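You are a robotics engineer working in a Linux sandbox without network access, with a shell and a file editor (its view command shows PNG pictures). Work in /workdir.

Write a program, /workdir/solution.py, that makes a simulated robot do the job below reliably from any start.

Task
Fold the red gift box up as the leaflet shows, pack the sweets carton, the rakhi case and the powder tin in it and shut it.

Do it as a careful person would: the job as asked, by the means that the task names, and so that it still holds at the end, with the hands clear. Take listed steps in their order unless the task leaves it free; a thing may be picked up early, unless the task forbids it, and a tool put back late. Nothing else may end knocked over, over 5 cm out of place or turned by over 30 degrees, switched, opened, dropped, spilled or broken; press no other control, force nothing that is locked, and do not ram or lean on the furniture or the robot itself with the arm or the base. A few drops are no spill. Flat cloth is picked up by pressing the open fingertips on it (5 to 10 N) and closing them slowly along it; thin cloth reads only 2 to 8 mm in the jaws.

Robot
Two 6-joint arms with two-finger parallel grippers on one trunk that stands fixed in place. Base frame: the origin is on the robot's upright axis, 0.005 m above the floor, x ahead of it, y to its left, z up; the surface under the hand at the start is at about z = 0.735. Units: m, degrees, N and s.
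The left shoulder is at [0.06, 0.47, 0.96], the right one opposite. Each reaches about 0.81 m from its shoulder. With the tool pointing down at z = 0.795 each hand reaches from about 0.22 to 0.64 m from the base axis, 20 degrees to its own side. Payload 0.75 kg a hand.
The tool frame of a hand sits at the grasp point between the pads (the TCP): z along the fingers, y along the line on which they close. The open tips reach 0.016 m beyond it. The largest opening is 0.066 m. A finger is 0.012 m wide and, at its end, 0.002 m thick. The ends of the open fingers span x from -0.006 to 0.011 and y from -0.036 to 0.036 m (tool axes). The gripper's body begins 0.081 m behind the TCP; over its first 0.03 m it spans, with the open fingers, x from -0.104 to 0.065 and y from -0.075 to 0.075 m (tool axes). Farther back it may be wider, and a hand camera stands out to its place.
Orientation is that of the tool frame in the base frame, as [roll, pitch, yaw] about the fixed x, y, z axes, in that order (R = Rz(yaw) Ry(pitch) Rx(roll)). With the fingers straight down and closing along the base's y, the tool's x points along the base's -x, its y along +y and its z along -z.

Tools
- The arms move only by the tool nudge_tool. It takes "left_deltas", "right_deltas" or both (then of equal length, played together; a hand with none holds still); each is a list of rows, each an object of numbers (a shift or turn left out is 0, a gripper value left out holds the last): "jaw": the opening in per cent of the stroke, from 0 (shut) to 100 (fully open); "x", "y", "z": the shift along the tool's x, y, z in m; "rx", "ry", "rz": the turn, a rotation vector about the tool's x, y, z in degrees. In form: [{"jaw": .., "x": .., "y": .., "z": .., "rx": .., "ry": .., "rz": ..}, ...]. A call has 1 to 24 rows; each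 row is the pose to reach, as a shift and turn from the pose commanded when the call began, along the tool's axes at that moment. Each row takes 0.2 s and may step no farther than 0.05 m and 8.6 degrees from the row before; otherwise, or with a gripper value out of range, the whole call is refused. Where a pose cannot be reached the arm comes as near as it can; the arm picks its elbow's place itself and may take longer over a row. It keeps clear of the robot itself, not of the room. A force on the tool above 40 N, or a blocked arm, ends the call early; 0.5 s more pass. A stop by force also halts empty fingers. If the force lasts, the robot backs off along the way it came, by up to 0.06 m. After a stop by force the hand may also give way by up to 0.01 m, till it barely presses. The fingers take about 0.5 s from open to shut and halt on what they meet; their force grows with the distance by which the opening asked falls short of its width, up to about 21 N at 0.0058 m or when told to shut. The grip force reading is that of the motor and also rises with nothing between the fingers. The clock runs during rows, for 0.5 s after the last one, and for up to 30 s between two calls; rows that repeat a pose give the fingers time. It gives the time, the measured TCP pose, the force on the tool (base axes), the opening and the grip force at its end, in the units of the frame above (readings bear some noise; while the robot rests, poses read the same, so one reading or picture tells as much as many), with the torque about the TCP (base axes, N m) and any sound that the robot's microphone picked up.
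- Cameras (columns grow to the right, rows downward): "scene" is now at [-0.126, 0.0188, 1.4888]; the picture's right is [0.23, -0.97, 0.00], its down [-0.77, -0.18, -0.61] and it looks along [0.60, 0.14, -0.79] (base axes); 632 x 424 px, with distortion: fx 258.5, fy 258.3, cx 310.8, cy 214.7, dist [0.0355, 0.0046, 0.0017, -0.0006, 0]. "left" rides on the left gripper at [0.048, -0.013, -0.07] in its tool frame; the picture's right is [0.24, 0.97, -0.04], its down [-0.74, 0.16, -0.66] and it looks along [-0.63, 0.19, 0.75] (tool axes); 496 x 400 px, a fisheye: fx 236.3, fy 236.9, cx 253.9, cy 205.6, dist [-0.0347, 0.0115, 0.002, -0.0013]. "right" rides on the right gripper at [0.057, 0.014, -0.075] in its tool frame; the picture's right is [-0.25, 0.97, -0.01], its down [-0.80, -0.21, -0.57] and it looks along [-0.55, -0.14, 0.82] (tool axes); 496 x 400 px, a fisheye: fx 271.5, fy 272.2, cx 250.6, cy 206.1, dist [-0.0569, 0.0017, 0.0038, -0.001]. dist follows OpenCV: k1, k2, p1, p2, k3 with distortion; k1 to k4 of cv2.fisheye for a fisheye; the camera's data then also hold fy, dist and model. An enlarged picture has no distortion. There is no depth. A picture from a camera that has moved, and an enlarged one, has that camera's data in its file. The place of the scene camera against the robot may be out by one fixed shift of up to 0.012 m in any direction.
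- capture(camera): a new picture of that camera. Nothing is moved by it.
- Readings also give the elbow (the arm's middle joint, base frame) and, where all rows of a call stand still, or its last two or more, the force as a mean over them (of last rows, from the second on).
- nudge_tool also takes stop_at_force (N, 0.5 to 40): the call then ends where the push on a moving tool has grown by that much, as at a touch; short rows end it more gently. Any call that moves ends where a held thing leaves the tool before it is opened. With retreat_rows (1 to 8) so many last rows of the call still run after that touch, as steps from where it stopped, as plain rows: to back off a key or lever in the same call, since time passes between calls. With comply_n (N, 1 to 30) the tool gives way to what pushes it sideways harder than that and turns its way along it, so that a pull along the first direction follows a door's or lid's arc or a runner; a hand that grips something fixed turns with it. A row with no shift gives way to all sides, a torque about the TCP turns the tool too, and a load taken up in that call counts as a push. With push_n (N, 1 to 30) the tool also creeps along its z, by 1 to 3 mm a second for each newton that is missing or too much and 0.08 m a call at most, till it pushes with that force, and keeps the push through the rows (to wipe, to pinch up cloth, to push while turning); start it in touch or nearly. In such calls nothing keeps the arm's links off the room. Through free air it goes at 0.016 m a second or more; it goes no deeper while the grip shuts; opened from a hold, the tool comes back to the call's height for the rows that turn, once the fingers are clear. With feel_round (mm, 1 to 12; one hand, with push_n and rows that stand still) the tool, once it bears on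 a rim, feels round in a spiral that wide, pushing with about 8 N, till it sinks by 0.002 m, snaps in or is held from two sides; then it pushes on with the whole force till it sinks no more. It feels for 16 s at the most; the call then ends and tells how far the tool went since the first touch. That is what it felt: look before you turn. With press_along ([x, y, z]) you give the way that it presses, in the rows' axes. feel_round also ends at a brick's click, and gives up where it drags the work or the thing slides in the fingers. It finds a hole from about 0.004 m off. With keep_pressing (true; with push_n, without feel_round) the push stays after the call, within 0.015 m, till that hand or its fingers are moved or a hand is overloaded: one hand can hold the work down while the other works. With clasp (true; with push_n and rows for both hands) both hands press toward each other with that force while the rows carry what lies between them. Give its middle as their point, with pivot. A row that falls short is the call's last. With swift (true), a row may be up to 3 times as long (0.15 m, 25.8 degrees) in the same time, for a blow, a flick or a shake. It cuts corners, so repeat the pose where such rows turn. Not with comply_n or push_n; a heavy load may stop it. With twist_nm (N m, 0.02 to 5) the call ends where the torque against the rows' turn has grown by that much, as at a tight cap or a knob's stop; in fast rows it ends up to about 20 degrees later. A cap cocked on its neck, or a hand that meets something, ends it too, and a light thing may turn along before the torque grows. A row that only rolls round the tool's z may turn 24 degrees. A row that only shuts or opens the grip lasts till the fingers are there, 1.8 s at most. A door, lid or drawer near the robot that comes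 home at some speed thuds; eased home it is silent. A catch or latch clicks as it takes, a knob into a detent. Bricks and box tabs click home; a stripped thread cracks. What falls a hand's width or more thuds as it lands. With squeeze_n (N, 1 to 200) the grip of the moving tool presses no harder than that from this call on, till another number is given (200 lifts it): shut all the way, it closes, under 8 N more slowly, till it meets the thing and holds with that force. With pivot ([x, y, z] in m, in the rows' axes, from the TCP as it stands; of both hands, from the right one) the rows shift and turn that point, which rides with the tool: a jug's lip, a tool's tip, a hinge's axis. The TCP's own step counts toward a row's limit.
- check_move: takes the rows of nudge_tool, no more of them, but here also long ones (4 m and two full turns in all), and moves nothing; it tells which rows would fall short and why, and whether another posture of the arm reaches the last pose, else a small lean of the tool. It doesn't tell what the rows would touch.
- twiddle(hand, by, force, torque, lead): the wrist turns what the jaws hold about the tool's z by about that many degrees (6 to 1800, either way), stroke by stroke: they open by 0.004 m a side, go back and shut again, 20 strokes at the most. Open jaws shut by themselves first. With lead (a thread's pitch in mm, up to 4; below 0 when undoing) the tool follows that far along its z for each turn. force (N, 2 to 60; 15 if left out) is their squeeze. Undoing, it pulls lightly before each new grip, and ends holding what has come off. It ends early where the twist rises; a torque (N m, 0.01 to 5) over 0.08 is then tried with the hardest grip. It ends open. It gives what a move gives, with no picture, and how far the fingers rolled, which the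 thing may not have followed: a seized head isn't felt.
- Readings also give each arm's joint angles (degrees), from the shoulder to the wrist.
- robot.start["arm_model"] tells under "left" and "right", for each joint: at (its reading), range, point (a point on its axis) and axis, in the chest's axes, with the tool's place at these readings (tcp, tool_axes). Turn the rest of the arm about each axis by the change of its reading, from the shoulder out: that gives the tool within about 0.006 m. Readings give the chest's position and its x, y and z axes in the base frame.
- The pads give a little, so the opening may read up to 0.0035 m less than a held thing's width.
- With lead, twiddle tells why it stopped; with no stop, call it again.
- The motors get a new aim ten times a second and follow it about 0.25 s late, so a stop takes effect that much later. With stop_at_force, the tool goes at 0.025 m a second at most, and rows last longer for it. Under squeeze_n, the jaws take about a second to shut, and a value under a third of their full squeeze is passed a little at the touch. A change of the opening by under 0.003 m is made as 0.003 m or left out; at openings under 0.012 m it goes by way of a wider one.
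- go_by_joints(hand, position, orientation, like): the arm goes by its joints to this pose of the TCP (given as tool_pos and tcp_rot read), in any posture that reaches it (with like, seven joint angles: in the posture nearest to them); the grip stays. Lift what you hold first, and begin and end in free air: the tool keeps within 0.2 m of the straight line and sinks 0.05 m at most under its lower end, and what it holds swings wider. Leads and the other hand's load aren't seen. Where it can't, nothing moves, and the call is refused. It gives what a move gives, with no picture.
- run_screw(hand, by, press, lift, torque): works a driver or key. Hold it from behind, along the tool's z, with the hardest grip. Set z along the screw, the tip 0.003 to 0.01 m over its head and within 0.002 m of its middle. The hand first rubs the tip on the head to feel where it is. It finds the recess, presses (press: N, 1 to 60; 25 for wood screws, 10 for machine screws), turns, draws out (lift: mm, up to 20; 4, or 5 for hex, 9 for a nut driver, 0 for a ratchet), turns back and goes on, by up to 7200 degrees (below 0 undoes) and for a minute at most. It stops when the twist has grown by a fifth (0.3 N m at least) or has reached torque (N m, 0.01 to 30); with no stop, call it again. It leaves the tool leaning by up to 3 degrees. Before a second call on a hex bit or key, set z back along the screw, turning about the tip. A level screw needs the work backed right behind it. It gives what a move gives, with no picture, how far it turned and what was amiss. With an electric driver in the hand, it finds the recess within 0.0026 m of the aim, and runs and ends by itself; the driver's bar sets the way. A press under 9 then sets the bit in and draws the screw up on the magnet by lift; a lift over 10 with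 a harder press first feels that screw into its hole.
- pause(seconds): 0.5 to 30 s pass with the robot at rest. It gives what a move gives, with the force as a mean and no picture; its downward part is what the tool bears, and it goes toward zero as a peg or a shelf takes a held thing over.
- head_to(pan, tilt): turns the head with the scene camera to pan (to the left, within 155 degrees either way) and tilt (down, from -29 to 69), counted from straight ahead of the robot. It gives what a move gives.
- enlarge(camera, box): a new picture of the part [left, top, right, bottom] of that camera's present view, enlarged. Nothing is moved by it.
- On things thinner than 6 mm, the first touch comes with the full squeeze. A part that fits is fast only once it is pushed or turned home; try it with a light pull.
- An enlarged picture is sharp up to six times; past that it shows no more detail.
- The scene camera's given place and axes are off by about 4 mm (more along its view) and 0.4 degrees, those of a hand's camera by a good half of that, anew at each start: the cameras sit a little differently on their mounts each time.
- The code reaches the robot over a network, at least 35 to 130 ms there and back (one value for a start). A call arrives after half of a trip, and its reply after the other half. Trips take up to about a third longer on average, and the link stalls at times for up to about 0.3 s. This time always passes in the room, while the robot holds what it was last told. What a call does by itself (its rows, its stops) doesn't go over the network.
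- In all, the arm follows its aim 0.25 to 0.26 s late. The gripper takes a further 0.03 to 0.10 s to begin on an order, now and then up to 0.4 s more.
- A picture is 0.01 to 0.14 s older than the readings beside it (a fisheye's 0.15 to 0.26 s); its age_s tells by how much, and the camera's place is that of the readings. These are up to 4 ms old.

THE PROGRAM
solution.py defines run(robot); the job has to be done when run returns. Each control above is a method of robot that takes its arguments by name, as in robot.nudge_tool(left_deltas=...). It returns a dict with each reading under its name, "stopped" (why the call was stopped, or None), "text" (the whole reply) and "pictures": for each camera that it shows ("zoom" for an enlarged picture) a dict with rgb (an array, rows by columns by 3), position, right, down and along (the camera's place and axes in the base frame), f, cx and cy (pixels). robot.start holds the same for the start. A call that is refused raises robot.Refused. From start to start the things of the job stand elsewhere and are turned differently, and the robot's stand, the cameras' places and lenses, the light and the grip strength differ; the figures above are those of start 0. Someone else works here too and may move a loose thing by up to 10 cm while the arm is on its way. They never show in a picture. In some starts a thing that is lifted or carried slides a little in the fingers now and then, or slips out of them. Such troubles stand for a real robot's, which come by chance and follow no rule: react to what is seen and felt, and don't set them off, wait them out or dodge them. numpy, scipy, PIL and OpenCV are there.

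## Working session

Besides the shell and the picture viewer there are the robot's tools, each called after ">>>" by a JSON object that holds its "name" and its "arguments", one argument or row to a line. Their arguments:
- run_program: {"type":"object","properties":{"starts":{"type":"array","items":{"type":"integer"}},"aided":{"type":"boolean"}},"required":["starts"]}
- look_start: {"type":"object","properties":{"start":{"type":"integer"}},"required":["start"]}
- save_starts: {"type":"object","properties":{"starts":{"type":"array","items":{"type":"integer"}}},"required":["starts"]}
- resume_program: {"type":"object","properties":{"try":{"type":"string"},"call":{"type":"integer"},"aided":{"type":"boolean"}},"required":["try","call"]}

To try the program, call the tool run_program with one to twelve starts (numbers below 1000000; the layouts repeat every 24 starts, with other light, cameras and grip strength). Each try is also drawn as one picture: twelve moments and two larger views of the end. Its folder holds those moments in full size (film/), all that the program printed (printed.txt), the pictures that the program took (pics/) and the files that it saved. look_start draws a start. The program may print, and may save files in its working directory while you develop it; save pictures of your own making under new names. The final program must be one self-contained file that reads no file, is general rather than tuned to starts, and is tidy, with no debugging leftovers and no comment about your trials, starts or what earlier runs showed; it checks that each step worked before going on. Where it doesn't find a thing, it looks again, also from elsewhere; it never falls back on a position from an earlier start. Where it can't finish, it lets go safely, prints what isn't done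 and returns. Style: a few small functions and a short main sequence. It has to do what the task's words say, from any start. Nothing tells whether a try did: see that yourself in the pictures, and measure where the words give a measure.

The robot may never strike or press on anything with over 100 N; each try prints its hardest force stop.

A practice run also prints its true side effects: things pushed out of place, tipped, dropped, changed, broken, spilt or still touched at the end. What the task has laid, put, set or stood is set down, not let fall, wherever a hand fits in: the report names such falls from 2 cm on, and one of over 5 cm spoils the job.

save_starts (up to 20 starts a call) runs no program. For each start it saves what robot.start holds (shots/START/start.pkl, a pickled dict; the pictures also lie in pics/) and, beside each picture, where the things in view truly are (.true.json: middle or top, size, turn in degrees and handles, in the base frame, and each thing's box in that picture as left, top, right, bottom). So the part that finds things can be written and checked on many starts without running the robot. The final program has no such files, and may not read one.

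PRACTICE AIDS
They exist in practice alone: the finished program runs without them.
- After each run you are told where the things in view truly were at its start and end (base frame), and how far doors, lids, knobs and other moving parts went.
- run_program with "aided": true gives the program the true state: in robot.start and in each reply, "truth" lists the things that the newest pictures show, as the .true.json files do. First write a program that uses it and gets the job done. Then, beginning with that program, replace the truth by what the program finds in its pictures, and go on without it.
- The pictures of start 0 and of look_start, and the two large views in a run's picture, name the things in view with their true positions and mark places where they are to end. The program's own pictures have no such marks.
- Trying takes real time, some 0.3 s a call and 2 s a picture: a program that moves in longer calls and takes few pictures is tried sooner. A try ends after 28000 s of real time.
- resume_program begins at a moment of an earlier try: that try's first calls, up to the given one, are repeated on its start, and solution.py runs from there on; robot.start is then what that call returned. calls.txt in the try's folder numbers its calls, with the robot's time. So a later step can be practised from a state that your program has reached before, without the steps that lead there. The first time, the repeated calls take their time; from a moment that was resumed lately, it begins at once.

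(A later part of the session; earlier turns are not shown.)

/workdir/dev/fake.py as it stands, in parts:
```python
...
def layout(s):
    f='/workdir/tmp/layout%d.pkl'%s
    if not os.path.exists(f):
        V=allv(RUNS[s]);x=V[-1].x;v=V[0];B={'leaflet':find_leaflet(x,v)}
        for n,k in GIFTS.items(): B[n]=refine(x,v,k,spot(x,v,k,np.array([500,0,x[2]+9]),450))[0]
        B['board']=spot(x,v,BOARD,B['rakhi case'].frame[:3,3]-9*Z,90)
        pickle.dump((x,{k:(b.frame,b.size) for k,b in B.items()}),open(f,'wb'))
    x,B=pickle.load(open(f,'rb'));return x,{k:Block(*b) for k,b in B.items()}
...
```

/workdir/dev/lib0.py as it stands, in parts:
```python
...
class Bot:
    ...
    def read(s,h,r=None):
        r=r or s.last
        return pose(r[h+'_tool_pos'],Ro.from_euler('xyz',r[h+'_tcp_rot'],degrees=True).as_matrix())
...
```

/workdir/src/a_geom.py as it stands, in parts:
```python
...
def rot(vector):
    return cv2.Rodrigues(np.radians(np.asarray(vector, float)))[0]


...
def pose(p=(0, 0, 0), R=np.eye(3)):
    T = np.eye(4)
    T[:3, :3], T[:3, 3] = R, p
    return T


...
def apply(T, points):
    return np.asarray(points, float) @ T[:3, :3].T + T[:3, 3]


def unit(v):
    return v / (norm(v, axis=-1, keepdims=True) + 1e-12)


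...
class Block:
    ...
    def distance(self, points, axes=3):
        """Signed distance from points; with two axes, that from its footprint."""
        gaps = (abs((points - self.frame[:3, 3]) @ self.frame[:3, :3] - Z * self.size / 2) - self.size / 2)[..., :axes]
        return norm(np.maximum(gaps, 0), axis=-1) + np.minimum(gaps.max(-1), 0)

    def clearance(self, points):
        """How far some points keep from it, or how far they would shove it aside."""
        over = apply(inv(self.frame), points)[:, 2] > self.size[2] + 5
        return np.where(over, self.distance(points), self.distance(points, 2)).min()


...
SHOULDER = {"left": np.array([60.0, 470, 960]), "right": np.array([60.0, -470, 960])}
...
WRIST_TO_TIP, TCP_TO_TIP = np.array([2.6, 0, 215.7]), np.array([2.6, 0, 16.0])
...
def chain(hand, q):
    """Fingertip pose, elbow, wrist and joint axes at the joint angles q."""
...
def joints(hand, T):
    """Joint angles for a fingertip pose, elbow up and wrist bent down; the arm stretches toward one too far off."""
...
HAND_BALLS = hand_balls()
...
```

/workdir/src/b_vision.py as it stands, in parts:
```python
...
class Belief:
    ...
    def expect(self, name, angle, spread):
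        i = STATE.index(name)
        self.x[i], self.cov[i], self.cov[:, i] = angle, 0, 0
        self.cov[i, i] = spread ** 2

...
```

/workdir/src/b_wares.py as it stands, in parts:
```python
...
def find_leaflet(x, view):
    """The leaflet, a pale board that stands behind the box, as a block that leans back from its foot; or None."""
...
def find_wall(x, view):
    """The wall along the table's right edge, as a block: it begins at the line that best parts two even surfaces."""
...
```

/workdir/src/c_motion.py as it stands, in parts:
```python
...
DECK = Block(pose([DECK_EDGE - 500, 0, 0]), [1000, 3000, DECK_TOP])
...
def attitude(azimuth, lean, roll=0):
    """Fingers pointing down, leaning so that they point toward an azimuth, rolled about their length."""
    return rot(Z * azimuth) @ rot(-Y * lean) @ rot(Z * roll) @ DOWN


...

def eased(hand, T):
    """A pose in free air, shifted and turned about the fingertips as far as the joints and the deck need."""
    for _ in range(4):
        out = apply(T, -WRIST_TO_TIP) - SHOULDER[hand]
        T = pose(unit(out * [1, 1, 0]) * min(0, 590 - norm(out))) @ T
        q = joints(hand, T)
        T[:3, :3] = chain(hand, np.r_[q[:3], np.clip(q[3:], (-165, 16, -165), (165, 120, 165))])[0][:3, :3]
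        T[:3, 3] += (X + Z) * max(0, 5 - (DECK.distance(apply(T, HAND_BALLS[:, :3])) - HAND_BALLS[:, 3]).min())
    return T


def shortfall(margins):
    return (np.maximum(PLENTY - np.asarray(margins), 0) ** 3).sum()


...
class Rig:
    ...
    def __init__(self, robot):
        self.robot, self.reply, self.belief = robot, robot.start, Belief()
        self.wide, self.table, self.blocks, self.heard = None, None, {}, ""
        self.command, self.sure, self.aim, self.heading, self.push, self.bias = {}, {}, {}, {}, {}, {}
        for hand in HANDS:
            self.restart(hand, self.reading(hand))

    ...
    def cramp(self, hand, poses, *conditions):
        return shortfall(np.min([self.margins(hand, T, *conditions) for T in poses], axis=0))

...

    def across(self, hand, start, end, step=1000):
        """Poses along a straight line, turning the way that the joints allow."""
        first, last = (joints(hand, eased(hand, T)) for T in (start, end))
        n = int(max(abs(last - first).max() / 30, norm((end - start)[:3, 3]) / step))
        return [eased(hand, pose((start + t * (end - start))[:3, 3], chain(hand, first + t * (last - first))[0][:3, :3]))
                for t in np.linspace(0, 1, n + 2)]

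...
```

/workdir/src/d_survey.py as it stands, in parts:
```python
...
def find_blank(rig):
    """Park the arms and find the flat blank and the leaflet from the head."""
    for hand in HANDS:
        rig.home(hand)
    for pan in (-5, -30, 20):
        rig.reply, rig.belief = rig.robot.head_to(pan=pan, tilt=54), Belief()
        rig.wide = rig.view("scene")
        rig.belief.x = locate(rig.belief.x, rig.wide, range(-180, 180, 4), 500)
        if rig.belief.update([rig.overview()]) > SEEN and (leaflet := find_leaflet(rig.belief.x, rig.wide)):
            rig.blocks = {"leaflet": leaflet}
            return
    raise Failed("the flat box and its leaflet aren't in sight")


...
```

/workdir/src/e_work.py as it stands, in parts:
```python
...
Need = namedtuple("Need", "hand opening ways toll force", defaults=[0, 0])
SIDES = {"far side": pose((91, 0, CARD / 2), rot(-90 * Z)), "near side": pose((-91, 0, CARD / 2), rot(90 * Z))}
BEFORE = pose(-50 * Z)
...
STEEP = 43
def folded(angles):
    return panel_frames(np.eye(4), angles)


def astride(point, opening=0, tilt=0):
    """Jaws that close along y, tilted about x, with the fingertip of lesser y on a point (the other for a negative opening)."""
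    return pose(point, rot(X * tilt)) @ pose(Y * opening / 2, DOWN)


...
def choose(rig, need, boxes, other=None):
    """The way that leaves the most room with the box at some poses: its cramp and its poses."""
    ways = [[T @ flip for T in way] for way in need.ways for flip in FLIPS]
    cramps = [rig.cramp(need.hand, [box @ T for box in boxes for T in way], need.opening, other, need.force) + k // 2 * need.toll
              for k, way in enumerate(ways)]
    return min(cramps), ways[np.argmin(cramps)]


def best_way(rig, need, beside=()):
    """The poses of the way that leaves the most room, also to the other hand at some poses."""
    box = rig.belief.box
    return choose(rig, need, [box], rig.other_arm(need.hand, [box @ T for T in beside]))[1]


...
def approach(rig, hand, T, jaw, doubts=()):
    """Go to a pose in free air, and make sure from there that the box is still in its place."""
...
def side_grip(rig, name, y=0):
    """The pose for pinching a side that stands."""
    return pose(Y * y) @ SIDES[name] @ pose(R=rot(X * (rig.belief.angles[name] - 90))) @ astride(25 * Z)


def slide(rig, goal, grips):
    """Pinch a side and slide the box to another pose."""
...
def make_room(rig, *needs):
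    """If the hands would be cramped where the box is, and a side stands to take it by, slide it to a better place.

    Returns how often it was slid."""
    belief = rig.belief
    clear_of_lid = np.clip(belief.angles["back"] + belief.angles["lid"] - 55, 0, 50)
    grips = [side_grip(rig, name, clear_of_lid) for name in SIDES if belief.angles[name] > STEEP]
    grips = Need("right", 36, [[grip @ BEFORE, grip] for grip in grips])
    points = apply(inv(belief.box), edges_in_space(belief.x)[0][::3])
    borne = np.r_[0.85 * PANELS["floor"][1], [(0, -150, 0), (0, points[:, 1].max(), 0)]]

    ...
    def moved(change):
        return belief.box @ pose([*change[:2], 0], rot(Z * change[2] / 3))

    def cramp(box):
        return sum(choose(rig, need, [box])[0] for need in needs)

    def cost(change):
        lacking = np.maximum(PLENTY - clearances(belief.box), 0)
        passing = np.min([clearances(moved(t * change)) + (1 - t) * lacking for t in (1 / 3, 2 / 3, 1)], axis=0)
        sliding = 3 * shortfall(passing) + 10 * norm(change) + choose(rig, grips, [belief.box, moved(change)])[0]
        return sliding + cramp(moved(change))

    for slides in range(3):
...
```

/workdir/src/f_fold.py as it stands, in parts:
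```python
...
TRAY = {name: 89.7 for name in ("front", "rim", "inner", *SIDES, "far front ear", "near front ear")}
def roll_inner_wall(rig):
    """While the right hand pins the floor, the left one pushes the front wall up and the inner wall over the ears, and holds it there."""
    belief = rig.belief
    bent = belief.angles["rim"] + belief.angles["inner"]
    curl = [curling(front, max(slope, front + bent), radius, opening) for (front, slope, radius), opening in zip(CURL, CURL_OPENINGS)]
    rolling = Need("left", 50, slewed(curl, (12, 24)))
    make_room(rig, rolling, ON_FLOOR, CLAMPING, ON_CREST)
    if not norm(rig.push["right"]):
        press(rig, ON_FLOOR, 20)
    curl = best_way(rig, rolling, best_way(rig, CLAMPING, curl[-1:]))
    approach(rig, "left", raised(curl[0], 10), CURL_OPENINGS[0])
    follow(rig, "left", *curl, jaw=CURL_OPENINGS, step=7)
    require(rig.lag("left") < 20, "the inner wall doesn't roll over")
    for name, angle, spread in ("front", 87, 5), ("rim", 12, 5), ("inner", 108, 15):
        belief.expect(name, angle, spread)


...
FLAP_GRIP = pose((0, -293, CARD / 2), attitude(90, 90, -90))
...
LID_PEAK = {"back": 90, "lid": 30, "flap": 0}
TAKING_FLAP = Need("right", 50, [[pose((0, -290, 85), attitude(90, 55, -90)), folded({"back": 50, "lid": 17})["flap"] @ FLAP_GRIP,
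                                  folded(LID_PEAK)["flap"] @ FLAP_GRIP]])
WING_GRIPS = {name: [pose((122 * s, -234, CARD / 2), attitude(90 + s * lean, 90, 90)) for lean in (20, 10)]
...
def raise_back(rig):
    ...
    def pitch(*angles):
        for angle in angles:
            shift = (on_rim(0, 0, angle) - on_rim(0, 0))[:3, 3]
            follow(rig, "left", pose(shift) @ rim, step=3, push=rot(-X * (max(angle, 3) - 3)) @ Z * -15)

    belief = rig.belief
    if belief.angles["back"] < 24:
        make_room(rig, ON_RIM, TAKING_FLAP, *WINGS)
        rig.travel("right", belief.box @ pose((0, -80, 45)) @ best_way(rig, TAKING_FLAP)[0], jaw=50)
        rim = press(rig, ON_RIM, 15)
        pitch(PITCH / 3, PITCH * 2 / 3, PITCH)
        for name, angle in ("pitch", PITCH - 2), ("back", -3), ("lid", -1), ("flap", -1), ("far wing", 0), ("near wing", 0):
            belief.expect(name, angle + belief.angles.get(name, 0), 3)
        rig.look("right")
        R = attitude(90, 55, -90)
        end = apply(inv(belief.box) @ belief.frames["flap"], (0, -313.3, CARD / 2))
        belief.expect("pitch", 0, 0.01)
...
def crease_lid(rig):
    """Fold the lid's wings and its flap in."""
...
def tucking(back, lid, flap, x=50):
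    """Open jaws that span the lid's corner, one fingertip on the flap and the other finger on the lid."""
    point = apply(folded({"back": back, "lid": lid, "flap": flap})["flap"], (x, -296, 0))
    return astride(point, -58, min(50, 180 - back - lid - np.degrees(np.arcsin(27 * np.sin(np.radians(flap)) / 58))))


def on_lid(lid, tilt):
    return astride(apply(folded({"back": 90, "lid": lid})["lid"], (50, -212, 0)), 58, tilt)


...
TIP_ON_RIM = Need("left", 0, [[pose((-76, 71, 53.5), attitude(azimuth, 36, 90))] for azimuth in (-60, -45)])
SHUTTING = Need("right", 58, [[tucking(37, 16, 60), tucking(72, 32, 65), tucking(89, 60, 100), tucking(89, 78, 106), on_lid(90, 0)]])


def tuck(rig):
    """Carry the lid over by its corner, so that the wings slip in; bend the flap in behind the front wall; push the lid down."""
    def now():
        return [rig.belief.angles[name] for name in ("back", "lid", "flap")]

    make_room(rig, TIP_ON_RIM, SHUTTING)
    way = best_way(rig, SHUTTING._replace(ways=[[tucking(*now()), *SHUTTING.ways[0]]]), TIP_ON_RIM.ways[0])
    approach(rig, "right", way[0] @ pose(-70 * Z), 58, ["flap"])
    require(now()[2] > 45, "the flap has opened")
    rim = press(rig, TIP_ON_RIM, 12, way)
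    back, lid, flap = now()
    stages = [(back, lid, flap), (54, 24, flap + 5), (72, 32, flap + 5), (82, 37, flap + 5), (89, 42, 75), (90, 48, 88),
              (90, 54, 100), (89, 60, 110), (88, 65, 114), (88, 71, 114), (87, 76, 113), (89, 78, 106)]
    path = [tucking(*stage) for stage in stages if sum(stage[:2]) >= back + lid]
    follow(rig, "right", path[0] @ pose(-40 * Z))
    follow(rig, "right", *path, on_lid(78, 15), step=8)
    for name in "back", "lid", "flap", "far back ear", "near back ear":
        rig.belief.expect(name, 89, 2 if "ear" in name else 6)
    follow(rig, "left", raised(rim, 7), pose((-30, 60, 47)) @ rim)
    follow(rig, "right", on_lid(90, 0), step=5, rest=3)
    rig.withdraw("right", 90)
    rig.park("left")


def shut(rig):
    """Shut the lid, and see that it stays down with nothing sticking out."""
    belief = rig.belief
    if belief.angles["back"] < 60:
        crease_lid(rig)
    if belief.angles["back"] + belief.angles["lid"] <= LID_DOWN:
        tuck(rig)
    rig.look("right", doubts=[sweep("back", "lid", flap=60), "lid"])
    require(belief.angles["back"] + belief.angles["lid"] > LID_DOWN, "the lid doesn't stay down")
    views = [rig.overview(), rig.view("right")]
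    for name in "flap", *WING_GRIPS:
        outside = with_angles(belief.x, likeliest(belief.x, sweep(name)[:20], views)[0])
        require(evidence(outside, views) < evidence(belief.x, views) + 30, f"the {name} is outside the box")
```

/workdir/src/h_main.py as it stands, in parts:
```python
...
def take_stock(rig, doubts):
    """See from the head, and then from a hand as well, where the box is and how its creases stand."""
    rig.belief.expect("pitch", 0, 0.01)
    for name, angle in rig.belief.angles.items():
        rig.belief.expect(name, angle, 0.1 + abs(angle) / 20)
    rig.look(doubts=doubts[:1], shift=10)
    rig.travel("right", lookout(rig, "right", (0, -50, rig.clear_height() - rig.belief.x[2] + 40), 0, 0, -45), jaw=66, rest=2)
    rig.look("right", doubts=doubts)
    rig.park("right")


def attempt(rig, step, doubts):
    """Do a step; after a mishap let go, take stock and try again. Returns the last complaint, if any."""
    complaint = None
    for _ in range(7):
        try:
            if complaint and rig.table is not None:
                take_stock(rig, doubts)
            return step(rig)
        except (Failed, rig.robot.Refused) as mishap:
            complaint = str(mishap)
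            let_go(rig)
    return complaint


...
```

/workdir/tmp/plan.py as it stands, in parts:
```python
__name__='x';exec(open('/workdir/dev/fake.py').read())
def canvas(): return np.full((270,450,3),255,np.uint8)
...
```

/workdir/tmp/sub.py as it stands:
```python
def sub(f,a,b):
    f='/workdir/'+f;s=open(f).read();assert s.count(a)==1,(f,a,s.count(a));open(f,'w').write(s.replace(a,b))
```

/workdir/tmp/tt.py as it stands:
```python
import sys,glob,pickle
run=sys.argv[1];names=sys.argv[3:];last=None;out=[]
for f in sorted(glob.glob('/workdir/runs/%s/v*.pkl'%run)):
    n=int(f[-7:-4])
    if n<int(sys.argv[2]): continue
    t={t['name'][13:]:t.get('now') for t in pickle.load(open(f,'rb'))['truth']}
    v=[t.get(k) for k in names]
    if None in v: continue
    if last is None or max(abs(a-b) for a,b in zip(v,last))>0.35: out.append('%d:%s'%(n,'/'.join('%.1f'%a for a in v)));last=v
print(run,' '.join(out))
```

```bash
cd /workdir && cat > tmp/e.py <<'E'
exec(open('/workdir/tmp/sub.py').read())
s=open('/workdir/src/c_motion.py').read()
a=s.index('def eased(');b=s.index('def shortfall')
s=s[:a]+s[b:]
s=s.replace('eased(hand','self.eased(hand')
s=s.replace('''    def across(self,''','''    def eased(self, hand, T):
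        """A pose in free air, shifted and turned about the fingertips as far as the joints and the tall things need."""
        for _ in range(4):
            out = apply(T, -WRIST_TO_TIP) - SHOULDER[hand]
            T = pose(unit(out * [1, 1, 0]) * min(0, 590 - norm(out))) @ T
            q = joints(hand, T)
            T[:3, :3] = chain(hand, np.r_[q[:3], np.clip(q[3:], (-165, 16, -165), (165, 120, 165))])[0][:3, :3]
            for block in [DECK] + [block for block in self.blocks.values() if block.size[2] > 100]:
                gaps = (block.distance(apply(T, HAND_BALLS[:, :3]) + np.eye(4, 3)[:, None]) - HAND_BALLS[:, 3]).min(1)
                T[:3, 3] += (gaps[:3] - gaps[3]) * max(0, 5 - gaps[3])
        return T

    def across(self,''')
s=s.replace('''self.wide, self.table, self.blocks, self.heard = None, None, {}, ""''','''self.wide, self.table, self.blocks, self.heard, self.retrying = None, None, {}, "", False''')
open('/workdir/src/c_motion.py','w').write(s)
sub('src/d_survey.py','''rig.blocks = {"leaflet": leaflet}''','''rig.blocks = {"leaflet": leaflet, "wall": find_wall(rig.belief.x, rig.wide)}''')
sub('src/e_work.py','''    """The pose for pinching a side that stands."""
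    return pose(Y * y) @ SIDES[name] @ pose(R=rot(X * (rig.belief.angles[name] - 90))) @ astride(25 * Z)
''','''    """The pose for pinching a side that stands; it leaves the side leaning out, clear of the lid's wing."""
    return pose(Y * y) @ SIDES[name] @ pose(R=rot(X * min(rig.belief.angles[name] - 90, -3))) @ astride(25 * Z)


def sliding(rig, sides):
    angles = rig.belief.angles
    clear_of_lid = np.clip(angles["back"] + angles["lid"] - 55, 0, 50)
    grips = [side_grip(rig, name, clear_of_lid) for name in sides if angles[name] > STEEP]
    return Need("right", 36, [[grip @ BEFORE, grip] for grip in grips])
''')
sub('src/e_work.py','''    belief = rig.belief
    clear_of_lid = np.clip(belief.angles["back"] + belief.angles["lid"] - 55, 0, 50)
    grips = [side_grip(rig, name, clear_of_lid) for name in SIDES if belief.angles[name] > STEEP]
    grips = Need("right", 36, [[grip @ BEFORE, grip] for grip in grips])
''','''    belief, grips = rig.belief, sliding(rig, SIDES)
''')
sub('src/e_work.py','''        sliding = 3 * shortfall(passing) + 10 * norm(change) + choose(rig, grips, [belief.box, moved(change)])[0]
        return sliding + cramp(moved(change))
''','''        return 3 * shortfall(passing) + 10 * norm(change) + choose(rig, grips, [belief.box, moved(change)])[0] + cramp(moved(change))
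''')
sub('src/e_work.py','''        return sum(choose(rig, need, [box])[0] for need in needs)
''','''        return sum(choose(rig, need, [box])[0] for need in needs) + shortfall(rig.blocks["board"].clearance(apply(box, points)) + 10)
''')
sub('src/e_work.py','''    """If the hands would be cramped where the box is, and a side stands to take it by, slide it to a better place.
''','''    """If the hands would be cramped or the board is in the way, and a side stands to take it by, slide the box to a better place.
''')
sub('src/f_fold.py','''[[pose((0, -290, 85), attitude(90, 55, -90)), folded({"back": 50, "lid": 17})["flap"] @ FLAP_GRIP,
                                  folded(LID_PEAK)["flap"] @ FLAP_GRIP]])''','''[[pose(point, attitude(90, 55, -90)) for point in ((0, -340, 125), (0, -290, 85))]
                                 + [folded(angles)["flap"] @ FLAP_GRIP for angles in ({"back": 50, "lid": 17}, LID_PEAK)]])''')
sub('src/f_fold.py','''belief.box @ pose((0, -80, 45)) @ best_way''','''belief.box @ best_way''')
sub('src/f_fold.py','''SHUTTING = Need("right", 58, [[tucking(37, 16, 60), tucking(72, 32, 65), tucking(89, 60, 100), tucking(89, 78, 106), on_lid(90, 0)]])
''','''SHUTTING = [tucking(72, 32, 65), tucking(89, 60, 100), tucking(89, 78, 106), on_lid(90, 0)]
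''')
sub('src/f_fold.py','''    make_room(rig, TIP_ON_RIM, SHUTTING)
    way = best_way(rig, SHUTTING._replace(ways=[[tucking(*now()), *SHUTTING.ways[0]]]), TIP_ON_RIM.ways[0])
    approach(rig, "right", way[0] @ pose(-70 * Z), 58, ["flap"])
''','''    shutting = Need("right", 58, [[tucking(*now()) @ pose(-60 * Z), *SHUTTING]])
    make_room(rig, TIP_ON_RIM, shutting)
    way = best_way(rig, shutting, TIP_ON_RIM.ways[0])
    approach(rig, "right", way[0], 58, ["flap"])
''')
sub('src/f_fold.py','''    if belief.angles["back"] < 60:
        crease_lid(rig)
''','''    if rig.retrying and belief.angles["back"] < 60:
        crease_lid(rig)
        for side in SIDES:
            slide(rig, belief.box, sliding(rig, [side]))
''')
sub('src/h_main.py','''            if complaint and rig.table is not None:
''','''            rig.retrying = bool(complaint)
            if rig.retrying and rig.table is not None:
''')
sub('src/h_main.py','''        rig.belief.expect(name, angle, 0.1 + abs(angle) / 20)
''','''        rig.belief.expect(name, angle, 0.5 if name in TRAY and "click" in rig.heard else 0.1 + abs(angle) / 20)
''')
sub('dev/fake.py',"B={'leaflet':find_leaflet(x,v)}","B={'leaflet':find_leaflet(x,v),'wall':find_wall(x,v)}")
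E
python3 tmp/e.py; rm tmp/layout*.pkl; ./dry "0 1 5 8 9" "2 6 7 10 11"
```

```text
0 [388 -143 10] raise_sides>[402 -163 10] bring_in_left>[381 -204 3] roll_inner_wall>[393 -208 -10] raise_back>[331 -270 12] (s2) rton:l0[300 -40] (s0) rton:r0 (r2) case:l0[280 -20] (r0) case:r0 (p4) tin:l0[280 20] (p1) tin:r0 tuck>[345 -272 -2] t=878 cpu=24
 l BOX turn_ears/park/travel 0
1 [362 -76 -30] bring_in_left>[381 -194 -12] raise_back>[330 -210 11] (s4) rton:l12[260 0] (s1) rton:r0 (r3) case:l0[320 -40] (r0) case:r0 (p4) tin:l0[320 0] (p2) tin:r0 tuck>[349 -210 -1] t=826 cpu=31
 
5 [457 -98 20] raise_sides>[461 -147 18] raise_sides>[419 -157 6] bring_in_left>[418 -225 23] roll_inner_wall>[446 -223 -3] (s2) rton:l0[320 -20] (s0) rton:r0 (r2) case:l0[320 -20] (r0) case:r0 (p5) tin:l0[320 0] (p2) tin:r12 t=871 cpu=24
 r arm turn_ears/bend/crease -7; l q4 lock_front/raise_front/take_inner_wall -8; r q35 crease_lid/bend/crease -2; l BOX crease_lid/park/travel 0
8 [392 -196 -14] raise_sides>[396 -260 -16] bring_in_left>[344 -259 0] roll_inner_wall>[369 -261 -9] raise_back>[339 -260 7] (s3) rton:l12[340 -80] (s0) rton:r0 (r3) case:l12[320 -60] (r0) case:r0 (p2) tin:r25 tuck>[336 -260 -5] t=853 cpu=23
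 
9 [403 -357 -12] raise_sides>[419 -334 -24] bring_in_left>[343 -320 0] roll_inner_wall>[372 -261 -9] raise_back>[360 -262 13] (s4217) (r2) case:r25 (s91) (p3) tin:r12 (s20) rton:l12[440 0] (s17) rton:r12 tuck>[356 -261 3] t=828 cpu=30
 r q4 calibrate/travel -7; r arm turn_ears/bend/crease -1
2 [389 -145 -21] bring_in_left>[379 -193 -12] raise_back>[318 -282 13] (s2) rton:l0[300 -40] (s0) rton:r0 (r3) case:l0[280 -20] (r0) case:r0 (p7) tin:l0[280 -40] (p4) tin:r12 tuck>[327 -281 -8] t=825 cpu=17
 
6 [383 -213 -42] bring_in_left>[392 -216 -10] raise_back>[328 -272 13] (s2714) (r3) case:l12[280 -20] (s2714) (r0) case:r0 (s2738) (p7) tin:l0[280 -40] (s2738) (p5) tin:r12 (s2738) DRAW (s28) rton:l25[280 -40] (s24) rton:r12 tuck>[337 -273 -7] t=844 cpu=21
 r q4 calibrate/travel -9; l BOX turn_ears/park/travel 0
7 [367 -302 15] raise_sides>[376 -255 -11] bring_in_left>[365 -256 0] roll_inner_wall>[374 -258 -9] raise_back>[328 -275 13] (s4) rton:r25[320 -100] (s0) rton:r0 (r1) case:r25 (p8) tin:r40[400 -20] (p1) tin:r0 tuck>[338 -276 -4] t=853 cpu=23
 r q4 calibrate/travel -8; r deck raise_sides/rock_side -5; r arm turn_ears/bend/crease -5
10 [421 -151 -11] bring_in_left>[383 -197 -13] raise_back>[336 -249 12] (s2) rton:l0[300 -20] (s0) rton:r0 (r2) case:l0[300 -40] (r0) case:r0 (p6) tin:l0[300 -40] (p3) tin:r12 tuck>[354 -252 1] t=824 cpu=19
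 
11 [453 -258 -6] bring_in_left>[380 -244 1] roll_inner_wall>[387 -247 -8] raise_back>[377 -267 4] (s4) rton:r25[400 -100] (s0) rton:r0 (r3) case:l12[440 0] (r0) case:r12 (p6) tin:l40[360 -140] (p1) tin:r0 tuck>[375 -266 0] t=889 cpu=21
 r arm turn_ears/bend/crease -6
```

```bash
cd /workdir; sed -i "s/^TRACE=.*/TRACE={}/" dev/e1.py; ./rs - 99 3
```

```text
(no output)
```

>>> {"name": "run_program", "arguments": {
  "starts": [8,10,11,5,7,1],
  "aided": true
}}

```text
start 8: the program ran to its end; ended at 1118 s after 626 calls; force stops 0; side effects: none; picture: runs/083_start8/film.png
truly, at the start (base frame, m): red gift box middle [0.395, -0.198, 0.748], turned 165.0 degrees; sweets carton middle [0.522, 0.153, 0.766], turned 173.0 degrees; red gift box inside top [0.394, -0.199, 0.749], turned 165.0 degrees; rakhi case middle [0.484, 0.073, 0.766], turned 62.0 degrees; powder tin middle [0.455, 0.012, 0.767], turned 75.0 degrees; red gift box front wall middle [0.42, -0.1, 0.748], turned to -0.0 degrees (shut 90.0, open 0.0); red gift box right side middle [0.281, -0.169, 0.748], turned to -0.0 degrees (shut 90.0, open 0.0); small project board middle [0.491, 0.072, 0.753], turned -25.0 degrees; red gift box back wall middle [0.369, -0.295, 0.748], turned to 0.0 degrees (shut 90.0, open 0.0); red gift box wall top middle [0.427, -0.073, 0.748], turned to -0.0 degrees (shut 90.0, open 0.0); red gift box right front ear middle [0.307, -0.07, 0.748], turned to -0.0 degrees (shut 90.0, open 0.0); red gift box inner wall middle [0.434, -0.046, 0.748], turned to -0.0 degrees (shut 90.0, open 0.0); red gift box left side middle [0.508, -0.227, 0.748], turned to 0.0 degrees (shut 90.0, open 0.0); red gift box right back ear middle [0.257, -0.265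, 0.748], turned to 0.0 degrees (shut 90.0, open 0.0); red gift box left front ear middle [0.533, -0.129, 0.748], turned to -0.0 degrees (shut 90.0, open 0.0); red gift box left back ear middle [0.483, -0.324, 0.748], turned to 0.0 degrees (shut 90.0, open 0.0)
truly, at the end (base frame, m): red gift box middle [0.315, -0.282, 0.748], turned 170.0 degrees; sweets carton middle [0.309, -0.317, 0.759], turned -10.0 degrees; red gift box inside top [0.315, -0.283, 0.749], turned 170.0 degrees; rakhi case middle [0.29, -0.25, 0.758], turned -11.0 degrees; powder tin middle [0.357, -0.265, 0.759], turned -71.0 degrees; red gift box back wall middle [0.302, -0.356, 0.774], turned to 87.7 degrees (shut 90.0, open 0.0); red gift box right back ear middle [0.24, -0.342, 0.774], turned to 89.5 degrees (shut 90.0, open 0.0); red gift box left back ear middle [0.365, -0.364, 0.774], turned to 89.5 degrees (shut 90.0, open 0.0); red gift box lid middle [0.314, -0.287, 0.8], turned to 92.6 degrees (shut 90.0, open 0.0); red gift box right lid wing middle [0.228, -0.269, 0.78], turned to 88.5 degrees (shut 90.0, open 0.0); red gift box left lid wing middle [0.402, -0.299, 0.78], turned to 88.0 degrees (shut 90.0, open 0.0); red gift box right side middle [0.225, -0.266, 0.774], turned to 89.6 degrees (shut 90.0, open 0.0); red gift box left side middle [0.405, -0.298, 0.774], turned to 89.5 degrees (shut 90.0, open 0.0)
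truly, parts that move: red gift box front wall turns from 90 (shut) to 0 (open) degrees: -0 at the start, -0.4 to 90.6 on the way, 89.5 at the end; red gift box right side turns from 90 (shut) to 0 (open) degrees: -0 at the start, -0 to 143.5 on the way, 89.6 at the end; red gift box back wall turns from 90 (shut) to 0 (open) degrees: 0 at the start, -2.2 to 88 on the way, 87.7 at the end; red gift box wall top turns from 90 (shut) to 0 (open) degrees: -0 at the start, -4.3 to 94.9 on the way, 93.7 at the end; red gift box right front ear turns from 90 (shut) to 0 (open) degrees: -0 at the start, -11.8 to 142.6 on the way, 89.6 at the end; red gift box inner wall turns from 90 (shut) to 0 (open) degrees: -0 at the start, -0 to 126.7 on the way, 85.5 at the end; red gift box left side turns from 90 (shut) to 0 (open) degrees: 0 at the start, 0 to 144.1 on the way, 89.5 at the end; red gift box right back ear turns from 90 (shut) to 0 (open) degrees: 0 at the start, -11.8 to 142.4 on the way, 89.5 at the end

start 10: the program ran to its end; ended at 1176 s after 656 calls; force stops 0; side effects: none; picture: runs/083_start10/film.png
truly, at the start (base frame, m): red gift box middle [0.421, -0.148, 0.747], turned 169.0 degrees; sweets carton middle [0.375, 0.169, 0.766], turned 19.0 degrees; red gift box inside top [0.421, -0.149, 0.748], turned 169.0 degrees; rakhi case middle [0.344, 0.253, 0.765], turned -124.0 degrees; powder tin middle [0.402, 0.34, 0.766], turned 52.0 degrees; small project board middle [0.372, 0.255, 0.751], turned 173.0 degrees; red gift box right front ear middle [0.326, -0.026, 0.747], turned to -0.0 degrees (shut 90.0, open 0.0); red gift box right side middle [0.306, -0.126, 0.747], turned to -0.0 degrees (shut 90.0, open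 0.0); red gift box front wall middle [0.44, -0.049, 0.747], turned to -0.0 degrees (shut 90.0, open 0.0); red gift box wall top middle [0.446, -0.021, 0.747], turned to -0.0 degrees (shut 90.0, open 0.0); red gift box right back ear middle [0.288, -0.224, 0.747], turned to 0.0 degrees (shut 90.0, open 0.0); red gift box inner wall middle [0.451, 0.006, 0.747], turned to -0.0 degrees (shut 90.0, open 0.0); red gift box back wall middle [0.403, -0.247, 0.747], turned to -0.0 degrees (shut 90.0, open 0.0); red gift box right lid wing middle [0.278, -0.326, 0.747], turned to 0.0 degrees (shut 90.0, open 0.0); red gift box left front ear middle [0.555, -0.07, 0.747], turned to -0.0 degrees (shut 90.0, open 0.0); red gift box left side middle [0.536, -0.17, 0.747], turned to -0.0 degrees (shut 90.0, open 0.0)
truly, at the end (base frame, m): red gift box middle [0.346, -0.246, 0.747], turned 179.0 degrees; sweets carton middle [0.339, -0.28, 0.758], turned 178.0 degrees; red gift box inside top [0.346, -0.247, 0.748], turned 179.0 degrees; rakhi case middle [0.316, -0.215, 0.758], turned -92.0 degrees; powder tin middle [0.381, -0.22, 0.759], turned 141.0 degrees; red gift box right back ear middle [0.281, -0.317, 0.773], turned to 89.5 degrees (shut 90.0, open 0.0); red gift box back wall middle [0.344, -0.322, 0.773], turned to 87.7 degrees (shut 90.0, open 0.0); red gift box left back ear middle [0.408, -0.32, 0.773], turned to 89.5 degrees (shut 90.0, open 0.0); red gift box lid middle [0.346, -0.252, 0.799], turned to 92.6 degrees (shut 90.0, open 0.0); small project board middle [0.372, 0.255, 0.751], turned 173.0 degrees; red gift box right lid wing middle [0.258, -0.246, 0.779], turned to 88.6 degrees (shut 90.0, open 0.0); red gift box right side middle [0.255, -0.244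, 0.773], turned to 89.5 degrees (shut 90.0, open 0.0)
truly, parts that move: red gift box right front ear turns from 90 (shut) to 0 (open) degrees: -0 at the start, -11.7 to 141.7 on the way, 89.6 at the end; red gift box right side turns from 90 (shut) to 0 (open) degrees: -0 at the start, -0 to 143.4 on the way, 89.5 at the end; red gift box front wall turns from 90 (shut) to 0 (open) degrees: -0 at the start, -3.6 to 90.6 on the way, 89.5 at the end; red gift box wall top turns from 90 (shut) to 0 (open) degrees: -0 at the start, -4.2 to 94 on the way, 92.7 at the end; red gift box right back ear turns from 90 (shut) to 0 (open) degrees: 0 at the start, -11.7 to 143.1 on the way, 89.5 at the end; red gift box inner wall turns from 90 (shut) to 0 (open) degrees: -0 at the start, -0 to 126.8 on the way, 86.5 at the end; red gift box back wall turns from 90 (shut) to 0 (open) degrees: -0 at the start, -2.2 to 87.7 on the way, 87.7 at the end; red gift box right lid wing turns from 90 (shut) to 0 (open) degrees: 0 at the start, 0 to 150.5 on the way, 88.6 at the end

start 11: the program ran to its end; ended at 1156 s after 669 calls; force stops 1, the hardest at 40 N; side effects: none; picture: runs/083_start11/film.png
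truly, at the start (base frame, m): red gift box middle [0.451, -0.262, 0.744], turned 173.0 degrees; sweets carton middle [0.429, 0.033, 0.763], turned 103.0 degrees; red gift box inside top [0.451, -0.263, 0.745], turned 173.0 degrees; rakhi case middle [0.51, 0.068, 0.761], turned -8.0 degrees; powder tin middle [0.581, 0.034, 0.762], turned 107.0 degrees; red gift box right side middle [0.334, -0.248, 0.744], turned to -0.0 degrees (shut 90.0, open 0.0); red gift box right front ear middle [0.347, -0.147, 0.744], turned to -0.0 degrees (shut 90.0, open 0.0); red gift box front wall middle [0.462, -0.162, 0.744], turned to -0.0 degrees (shut 90.0, open 0.0); red gift box right back ear middle [0.323, -0.347, 0.744], turned to 0.0 degrees (shut 90.0, open 0.0); red gift box back wall middle [0.439, -0.362, 0.744], turned to -0.0 degrees (shut 90.0, open 0.0); red gift box wall top middle [0.466, -0.133, 0.744], turned to -0.0 degrees (shut 90.0, open 0.0); red gift box inner wall middle [0.469, -0.106, 0.744], turned to -0.0 degrees (shut 90.0, open 0.0); red gift box left side middle [0.567, -0.275, 0.744], turned to -0.0 degrees (shut 90.0, open 0.0); small project board middle [0.518, 0.046, 0.748], turned 102.0 degrees; red gift box left front ear middle [0.578, -0.174, 0.744], turned to -0.0 degrees (shut 90.0, open 0.0); red gift box right lid wing middle [0.32, -0.449, 0.744], turned to 0.0 degrees (shut 90.0, open 0.0)
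truly, at the end (base frame, m): red gift box middle [0.391, -0.226, 0.744], turned 173.0 degrees; sweets carton middle [0.388, -0.258, 0.755], turned 172.0 degrees; red gift box inside top [0.391, -0.227, 0.745], turned 173.0 degrees; rakhi case middle [0.366, -0.191, 0.753], turned -98.0 degrees; powder tin middle [0.431, -0.201, 0.754], turned 100.0 degrees; red gift box right back ear middle [0.319, -0.29, 0.77], turned to 89.5 degrees (shut 90.0, open 0.0); red gift box back wall middle [0.381, -0.301, 0.77], turned to 87.6 degrees (shut 90.0, open 0.0); red gift box left back ear middle [0.445, -0.306, 0.77], turned to 89.5 degrees (shut 90.0, open 0.0)
truly, parts that move: red gift box right side turns from 90 (shut) to 0 (open) degrees: -0 at the start, -0 to 143 on the way, 89.2 at the end; red gift box right front ear turns from 90 (shut) to 0 (open) degrees: -0 at the start, -11 to 142.6 on the way, 89.6 at the end; red gift box front wall turns from 90 (shut) to 0 (open) degrees: -0 at the start, -1.2 to 90.6 on the way, 89.5 at the end; red gift box right back ear turns from 90 (shut) to 0 (open) degrees: 0 at the start, -10.9 to 142.5 on the way, 89.5 at the end; red gift box back wall turns from 90 (shut) to 0 (open) degrees: -0 at the start, -2.3 to 87.6 on the way, 87.6 at the end; red gift box wall top turns from 90 (shut) to 0 (open) degrees: -0 at the start, -4.2 to 88.8 on the way, 87.4 at the end; red gift box inner wall turns from 90 (shut) to 0 (open) degrees: -0 at the start, -0 to 127.6 on the way, 91.8 at the end; red gift box left side turns from 90 (shut) to 0 (open) degrees: -0 at the start, -0 to 146.8 on the way, 89.2 at the end

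start 5: the program ran to its end; ended at 1179 s after 660 calls; force stops 0; side effects: none; picture: runs/083_start5/film.png
truly, at the start (base frame, m): red gift box middle [0.456, -0.101, 0.742], turned -160.0 degrees; sweets carton middle [0.316, 0.284, 0.759], turned 86.0 degrees; red gift box inside top [0.457, -0.102, 0.743], turned -160.0 degrees; rakhi case middle [0.424, 0.262, 0.758], turned 84.0 degrees; powder tin middle [0.492, 0.232, 0.759], turned 166.0 degrees; red gift box right front ear middle [0.312, -0.046, 0.742], turned to -0.0 degrees (shut 90.0, open 0.0); red gift box front wall middle [0.421, -0.006, 0.742], turned to -0.0 degrees (shut 90.0, open 0.0); small project board middle [0.418, 0.271, 0.745], turned 81.0 degrees; red gift box wall top middle [0.412, 0.02, 0.742], turned to -0.0 degrees (shut 90.0, open 0.0); red gift box right side middle [0.346, -0.141, 0.742], turned to -0.0 degrees (shut 90.0, open 0.0); red gift box inner wall middle [0.402, 0.047, 0.742], turned to -0.0 degrees (shut 90.0, open 0.0); red gift box right back ear middle [0.381, -0.235, 0.742], turned to 0.0 degrees (shut 90.0, open 0.0); red gift box left front ear middle [0.531, 0.035, 0.742], turned to -0.0 degrees (shut 90.0, open 0.0); red gift box back wall middle [0.491, -0.195, 0.742], turned to -0.0 degrees (shut 90.0, open 0.0); red gift box left side middle [0.566, -0.06, 0.742], turned to -0.0 degrees (shut 90.0, open 0.0); red gift box left back ear middle [0.6, -0.154, 0.742], turned to 0.0 degrees (shut 90.0, open 0.0)
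truly, at the end (base frame, m): red gift box middle [0.408, -0.161, 0.742], turned -175.0 degrees; sweets carton middle [0.413, -0.193, 0.753], turned -176.0 degrees; red gift box inside top [0.408, -0.162, 0.743], turned -175.0 degrees; rakhi case middle [0.376, -0.131, 0.752], turned 95.0 degrees; powder tin middle [0.442, -0.128, 0.752], turned -97.0 degrees; small project board middle [0.418, 0.271, 0.745], turned 81.0 degrees
truly, parts that move: red gift box right front ear turns from 90 (shut) to 0 (open) degrees: -0 at the start, -13.5 to 142.5 on the way, 89.6 at the end; red gift box front wall turns from 90 (shut) to 0 (open) degrees: -0 at the start, -3.4 to 91.8 on the way, 89.5 at the end; red gift box wall top turns from 90 (shut) to 0 (open) degrees: -0 at the start, -4.2 to 95.6 on the way, 94.2 at the end; red gift box right side turns from 90 (shut) to 0 (open) degrees: -0 at the start, -0 to 144.3 on the way, 89.7 at the end; red gift box inner wall turns from 90 (shut) to 0 (open) degrees: -0 at the start, -1.8 to 128.2 on the way, 85 at the end; red gift box right back ear turns from 90 (shut) to 0 (open) degrees: 0 at the start, -13.4 to 141.8 on the way, 88.4 at the end; red gift box left front ear turns from 90 (shut) to 0 (open) degrees: -0 at the start, -19.6 to 142.9 on the way, 89.6 at the end; red gift box back wall turns from 90 (shut) to 0 (open) degrees: -0 at the start, -2.1 to 90.5 on the way, 87.7 at the end

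start 7: the program ran to its end; ended at 1081 s after 608 calls; force stops 0; side effects: none; picture: runs/083_start7/film.png
truly, at the start (base frame, m): red gift box middle [0.375, -0.298, 0.74], turned -165.0 degrees; sweets carton middle [0.41, 0.031, 0.757], turned -66.0 degrees; red gift box inside top [0.375, -0.299, 0.741], turned -165.0 degrees; rakhi case middle [0.503, -0.005, 0.757], turned 169.0 degrees; powder tin middle [0.579, -0.024, 0.758], turned 164.0 degrees; red gift box right side middle [0.262, -0.329, 0.74], turned to 0.0 degrees (shut 90.0, open 0.0); red gift box back wall middle [0.401, -0.395, 0.74], turned to -0.0 degrees (shut 90.0, open 0.0); red gift box front wall middle [0.348, -0.201, 0.74], turned to -0.0 degrees (shut 90.0, open 0.0); red gift box right back ear middle [0.288, -0.425, 0.74], turned to 0.0 degrees (shut 90.0, open 0.0); red gift box right front ear middle [0.235, -0.231, 0.74], turned to -0.0 degrees (shut 90.0, open 0.0); red gift box wall top middle [0.341, -0.173, 0.74], turned to -0.0 degrees (shut 90.0, open 0.0); red gift box left side middle [0.488, -0.267, 0.74], turned to -0.0 degrees (shut 90.0, open 0.0); red gift box inner wall middle [0.333, -0.146, 0.74], turned to -0.0 degrees (shut 90.0, open 0.0); red gift box left back ear middle [0.514, -0.364, 0.74], turned to 0.0 degrees (shut 90.0, open 0.0); red gift box left front ear middle [0.461, -0.169, 0.74], turned to -0.0 degrees (shut 90.0, open 0.0); red gift box lid middle [0.427, -0.489, 0.74], turned to 0.0 degrees (shut 90.0, open 0.0)
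truly, at the end (base frame, m): red gift box middle [0.335, -0.271, 0.74], turned 173.0 degrees; sweets carton middle [0.329, -0.305, 0.75], turned -7.0 degrees; red gift box inside top [0.335, -0.272, 0.741], turned 173.0 degrees; rakhi case middle [0.307, -0.238, 0.75], turned 173.0 degrees; powder tin middle [0.373, -0.247, 0.751], turned 21.0 degrees; red gift box back wall middle [0.325, -0.346, 0.766], turned to 87.7 degrees (shut 90.0, open 0.0); red gift box right back ear middle [0.263, -0.335, 0.766], turned to 89.5 degrees (shut 90.0, open 0.0); red gift box left back ear middle [0.389, -0.35, 0.766], turned to 89.5 degrees (shut 90.0, open 0.0); red gift box lid middle [0.334, -0.276, 0.792], turned to 92.3 degrees (shut 90.0, open 0.0); red gift box right lid wing middle [0.247, -0.262, 0.772], turned to 88.5 degrees (shut 90.0, open 0.0); red gift box right side middle [0.244, -0.259, 0.766], turned to 89.5 degrees (shut 90.0, open 0.0); red gift box left lid wing middle [0.422, -0.283, 0.772], turned to 88.0 degrees (shut 90.0, open 0.0)
truly, parts that move: red gift box right side turns from 90 (shut) to 0 (open) degrees: 0 at the start, 0 to 142.2 on the way, 89.5 at the end; red gift box back wall turns from 90 (shut) to 0 (open) degrees: -0 at the start, -2.6 to 87.8 on the way, 87.7 at the end; red gift box front wall turns from 90 (shut) to 0 (open) degrees: -0 at the start, -2.2 to 90.5 on the way, 89.5 at the end; red gift box right back ear turns from 90 (shut) to 0 (open) degrees: 0 at the start, -9.3 to 143 on the way, 89.5 at the end; red gift box right front ear turns from 90 (shut) to 0 (open) degrees: -0 at the start, -9.3 to 142.6 on the way, 89.6 at the end; red gift box wall top turns from 90 (shut) to 0 (open) degrees: -0 at the start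, -4.1 to 93.5 on the way, 92.1 at the end; red gift box left side turns from 90 (shut) to 0 (open) degrees: -0 at the start, -0 to 144.6 on the way, 89.4 at the end; red gift box inner wall turns from 90 (shut) to 0 (open) degrees: -0 at the start, -0 to 126.8 on the way, 87.1 at the end

start 1: the program ran to its end; ended at 1203 s after 703 calls; force stops 0; side effects: none; picture: runs/083_start1/film.png
truly, at the start (base frame, m): red gift box middle [0.356, -0.074, 0.744], turned 150.0 degrees; sweets carton middle [0.368, 0.365, 0.762], turned -173.0 degrees; red gift box inside top [0.355, -0.075, 0.745], turned 150.0 degrees; rakhi case middle [0.362, 0.275, 0.76], turned -155.0 degrees; powder tin middle [0.373, 0.184, 0.761], turned 105.0 degrees; red gift box right side middle [0.255, -0.015, 0.744], turned to 0.0 degrees (shut 90.0, open 0.0); red gift box right front ear middle [0.306, 0.072, 0.744], turned to -0.0 degrees (shut 90.0, open 0.0); red gift box front wall middle [0.407, 0.013, 0.744], turned to -0.0 degrees (shut 90.0, open 0.0); red gift box wall top middle [0.421, 0.037, 0.744], turned to -0.0 degrees (shut 90.0, open 0.0); red gift box right back ear middle [0.205, -0.102, 0.744], turned to 0.0 degrees (shut 90.0, open 0.0); small project board middle [0.366, 0.289, 0.747], turned 6.0 degrees; red gift box inner wall middle [0.435, 0.061, 0.744], turned to -0.0 degrees (shut 90.0, open 0.0); red gift box back wall middle [0.305, -0.161, 0.744], turned to -0.0 degrees (shut 90.0, open 0.0); red gift box left side middle [0.457, -0.133, 0.744], turned to -0.0 degrees (shut 90.0, open 0.0); red gift box left front ear middle [0.508, -0.046, 0.744], turned to -0.0 degrees (shut 90.0, open 0.0); red gift box right lid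 wing middle [0.162, -0.194, 0.744], turned to 0.0 degrees (shut 90.0, open 0.0)
truly, at the end (base frame, m): red gift box middle [0.329, -0.196, 0.744], turned 174.0 degrees; sweets carton middle [0.323, -0.23, 0.755], turned -7.0 degrees; red gift box inside top [0.328, -0.197, 0.745], turned 174.0 degrees; rakhi case middle [0.299, -0.162, 0.753], turned -97.0 degrees; powder tin middle [0.366, -0.173, 0.754], turned -171.0 degrees; small project board middle [0.366, 0.289, 0.747], turned 6.0 degrees; red gift box back wall middle [0.32, -0.271, 0.77], turned to 87.7 degrees (shut 90.0, open 0.0); red gift box right back ear middle [0.257, -0.261, 0.77], turned to 89.5 degrees (shut 90.0, open 0.0); red gift box left back ear middle [0.384, -0.275, 0.77], turned to 89.5 degrees (shut 90.0, open 0.0)
truly, parts that move: red gift box right side turns from 90 (shut) to 0 (open) degrees: 0 at the start, 0 to 142.5 on the way, 89.5 at the end; red gift box right front ear turns from 90 (shut) to 0 (open) degrees: -0 at the start, -9.8 to 142.1 on the way, 89.6 at the end; red gift box front wall turns from 90 (shut) to 0 (open) degrees: -0 at the start, -3.6 to 91 on the way, 89.5 at the end; red gift box wall top turns from 90 (shut) to 0 (open) degrees: -0 at the start, -4.5 to 93.8 on the way, 92.4 at the end; red gift box right back ear turns from 90 (shut) to 0 (open) degrees: 0 at the start, -9.8 to 138.9 on the way, 89.5 at the end; red gift box inner wall turns from 90 (shut) to 0 (open) degrees: -0 at the start, -1.5 to 127.3 on the way, 86.8 at the end; red gift box back wall turns from 90 (shut) to 0 (open) degrees: -0 at the start, -2.2 to 87.7 on the way, 87.7 at the end; red gift box left side turns from 90 (shut) to 0 (open) degrees: -0 at the start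, -0 to 143 on the way, 89.4 at the end
```

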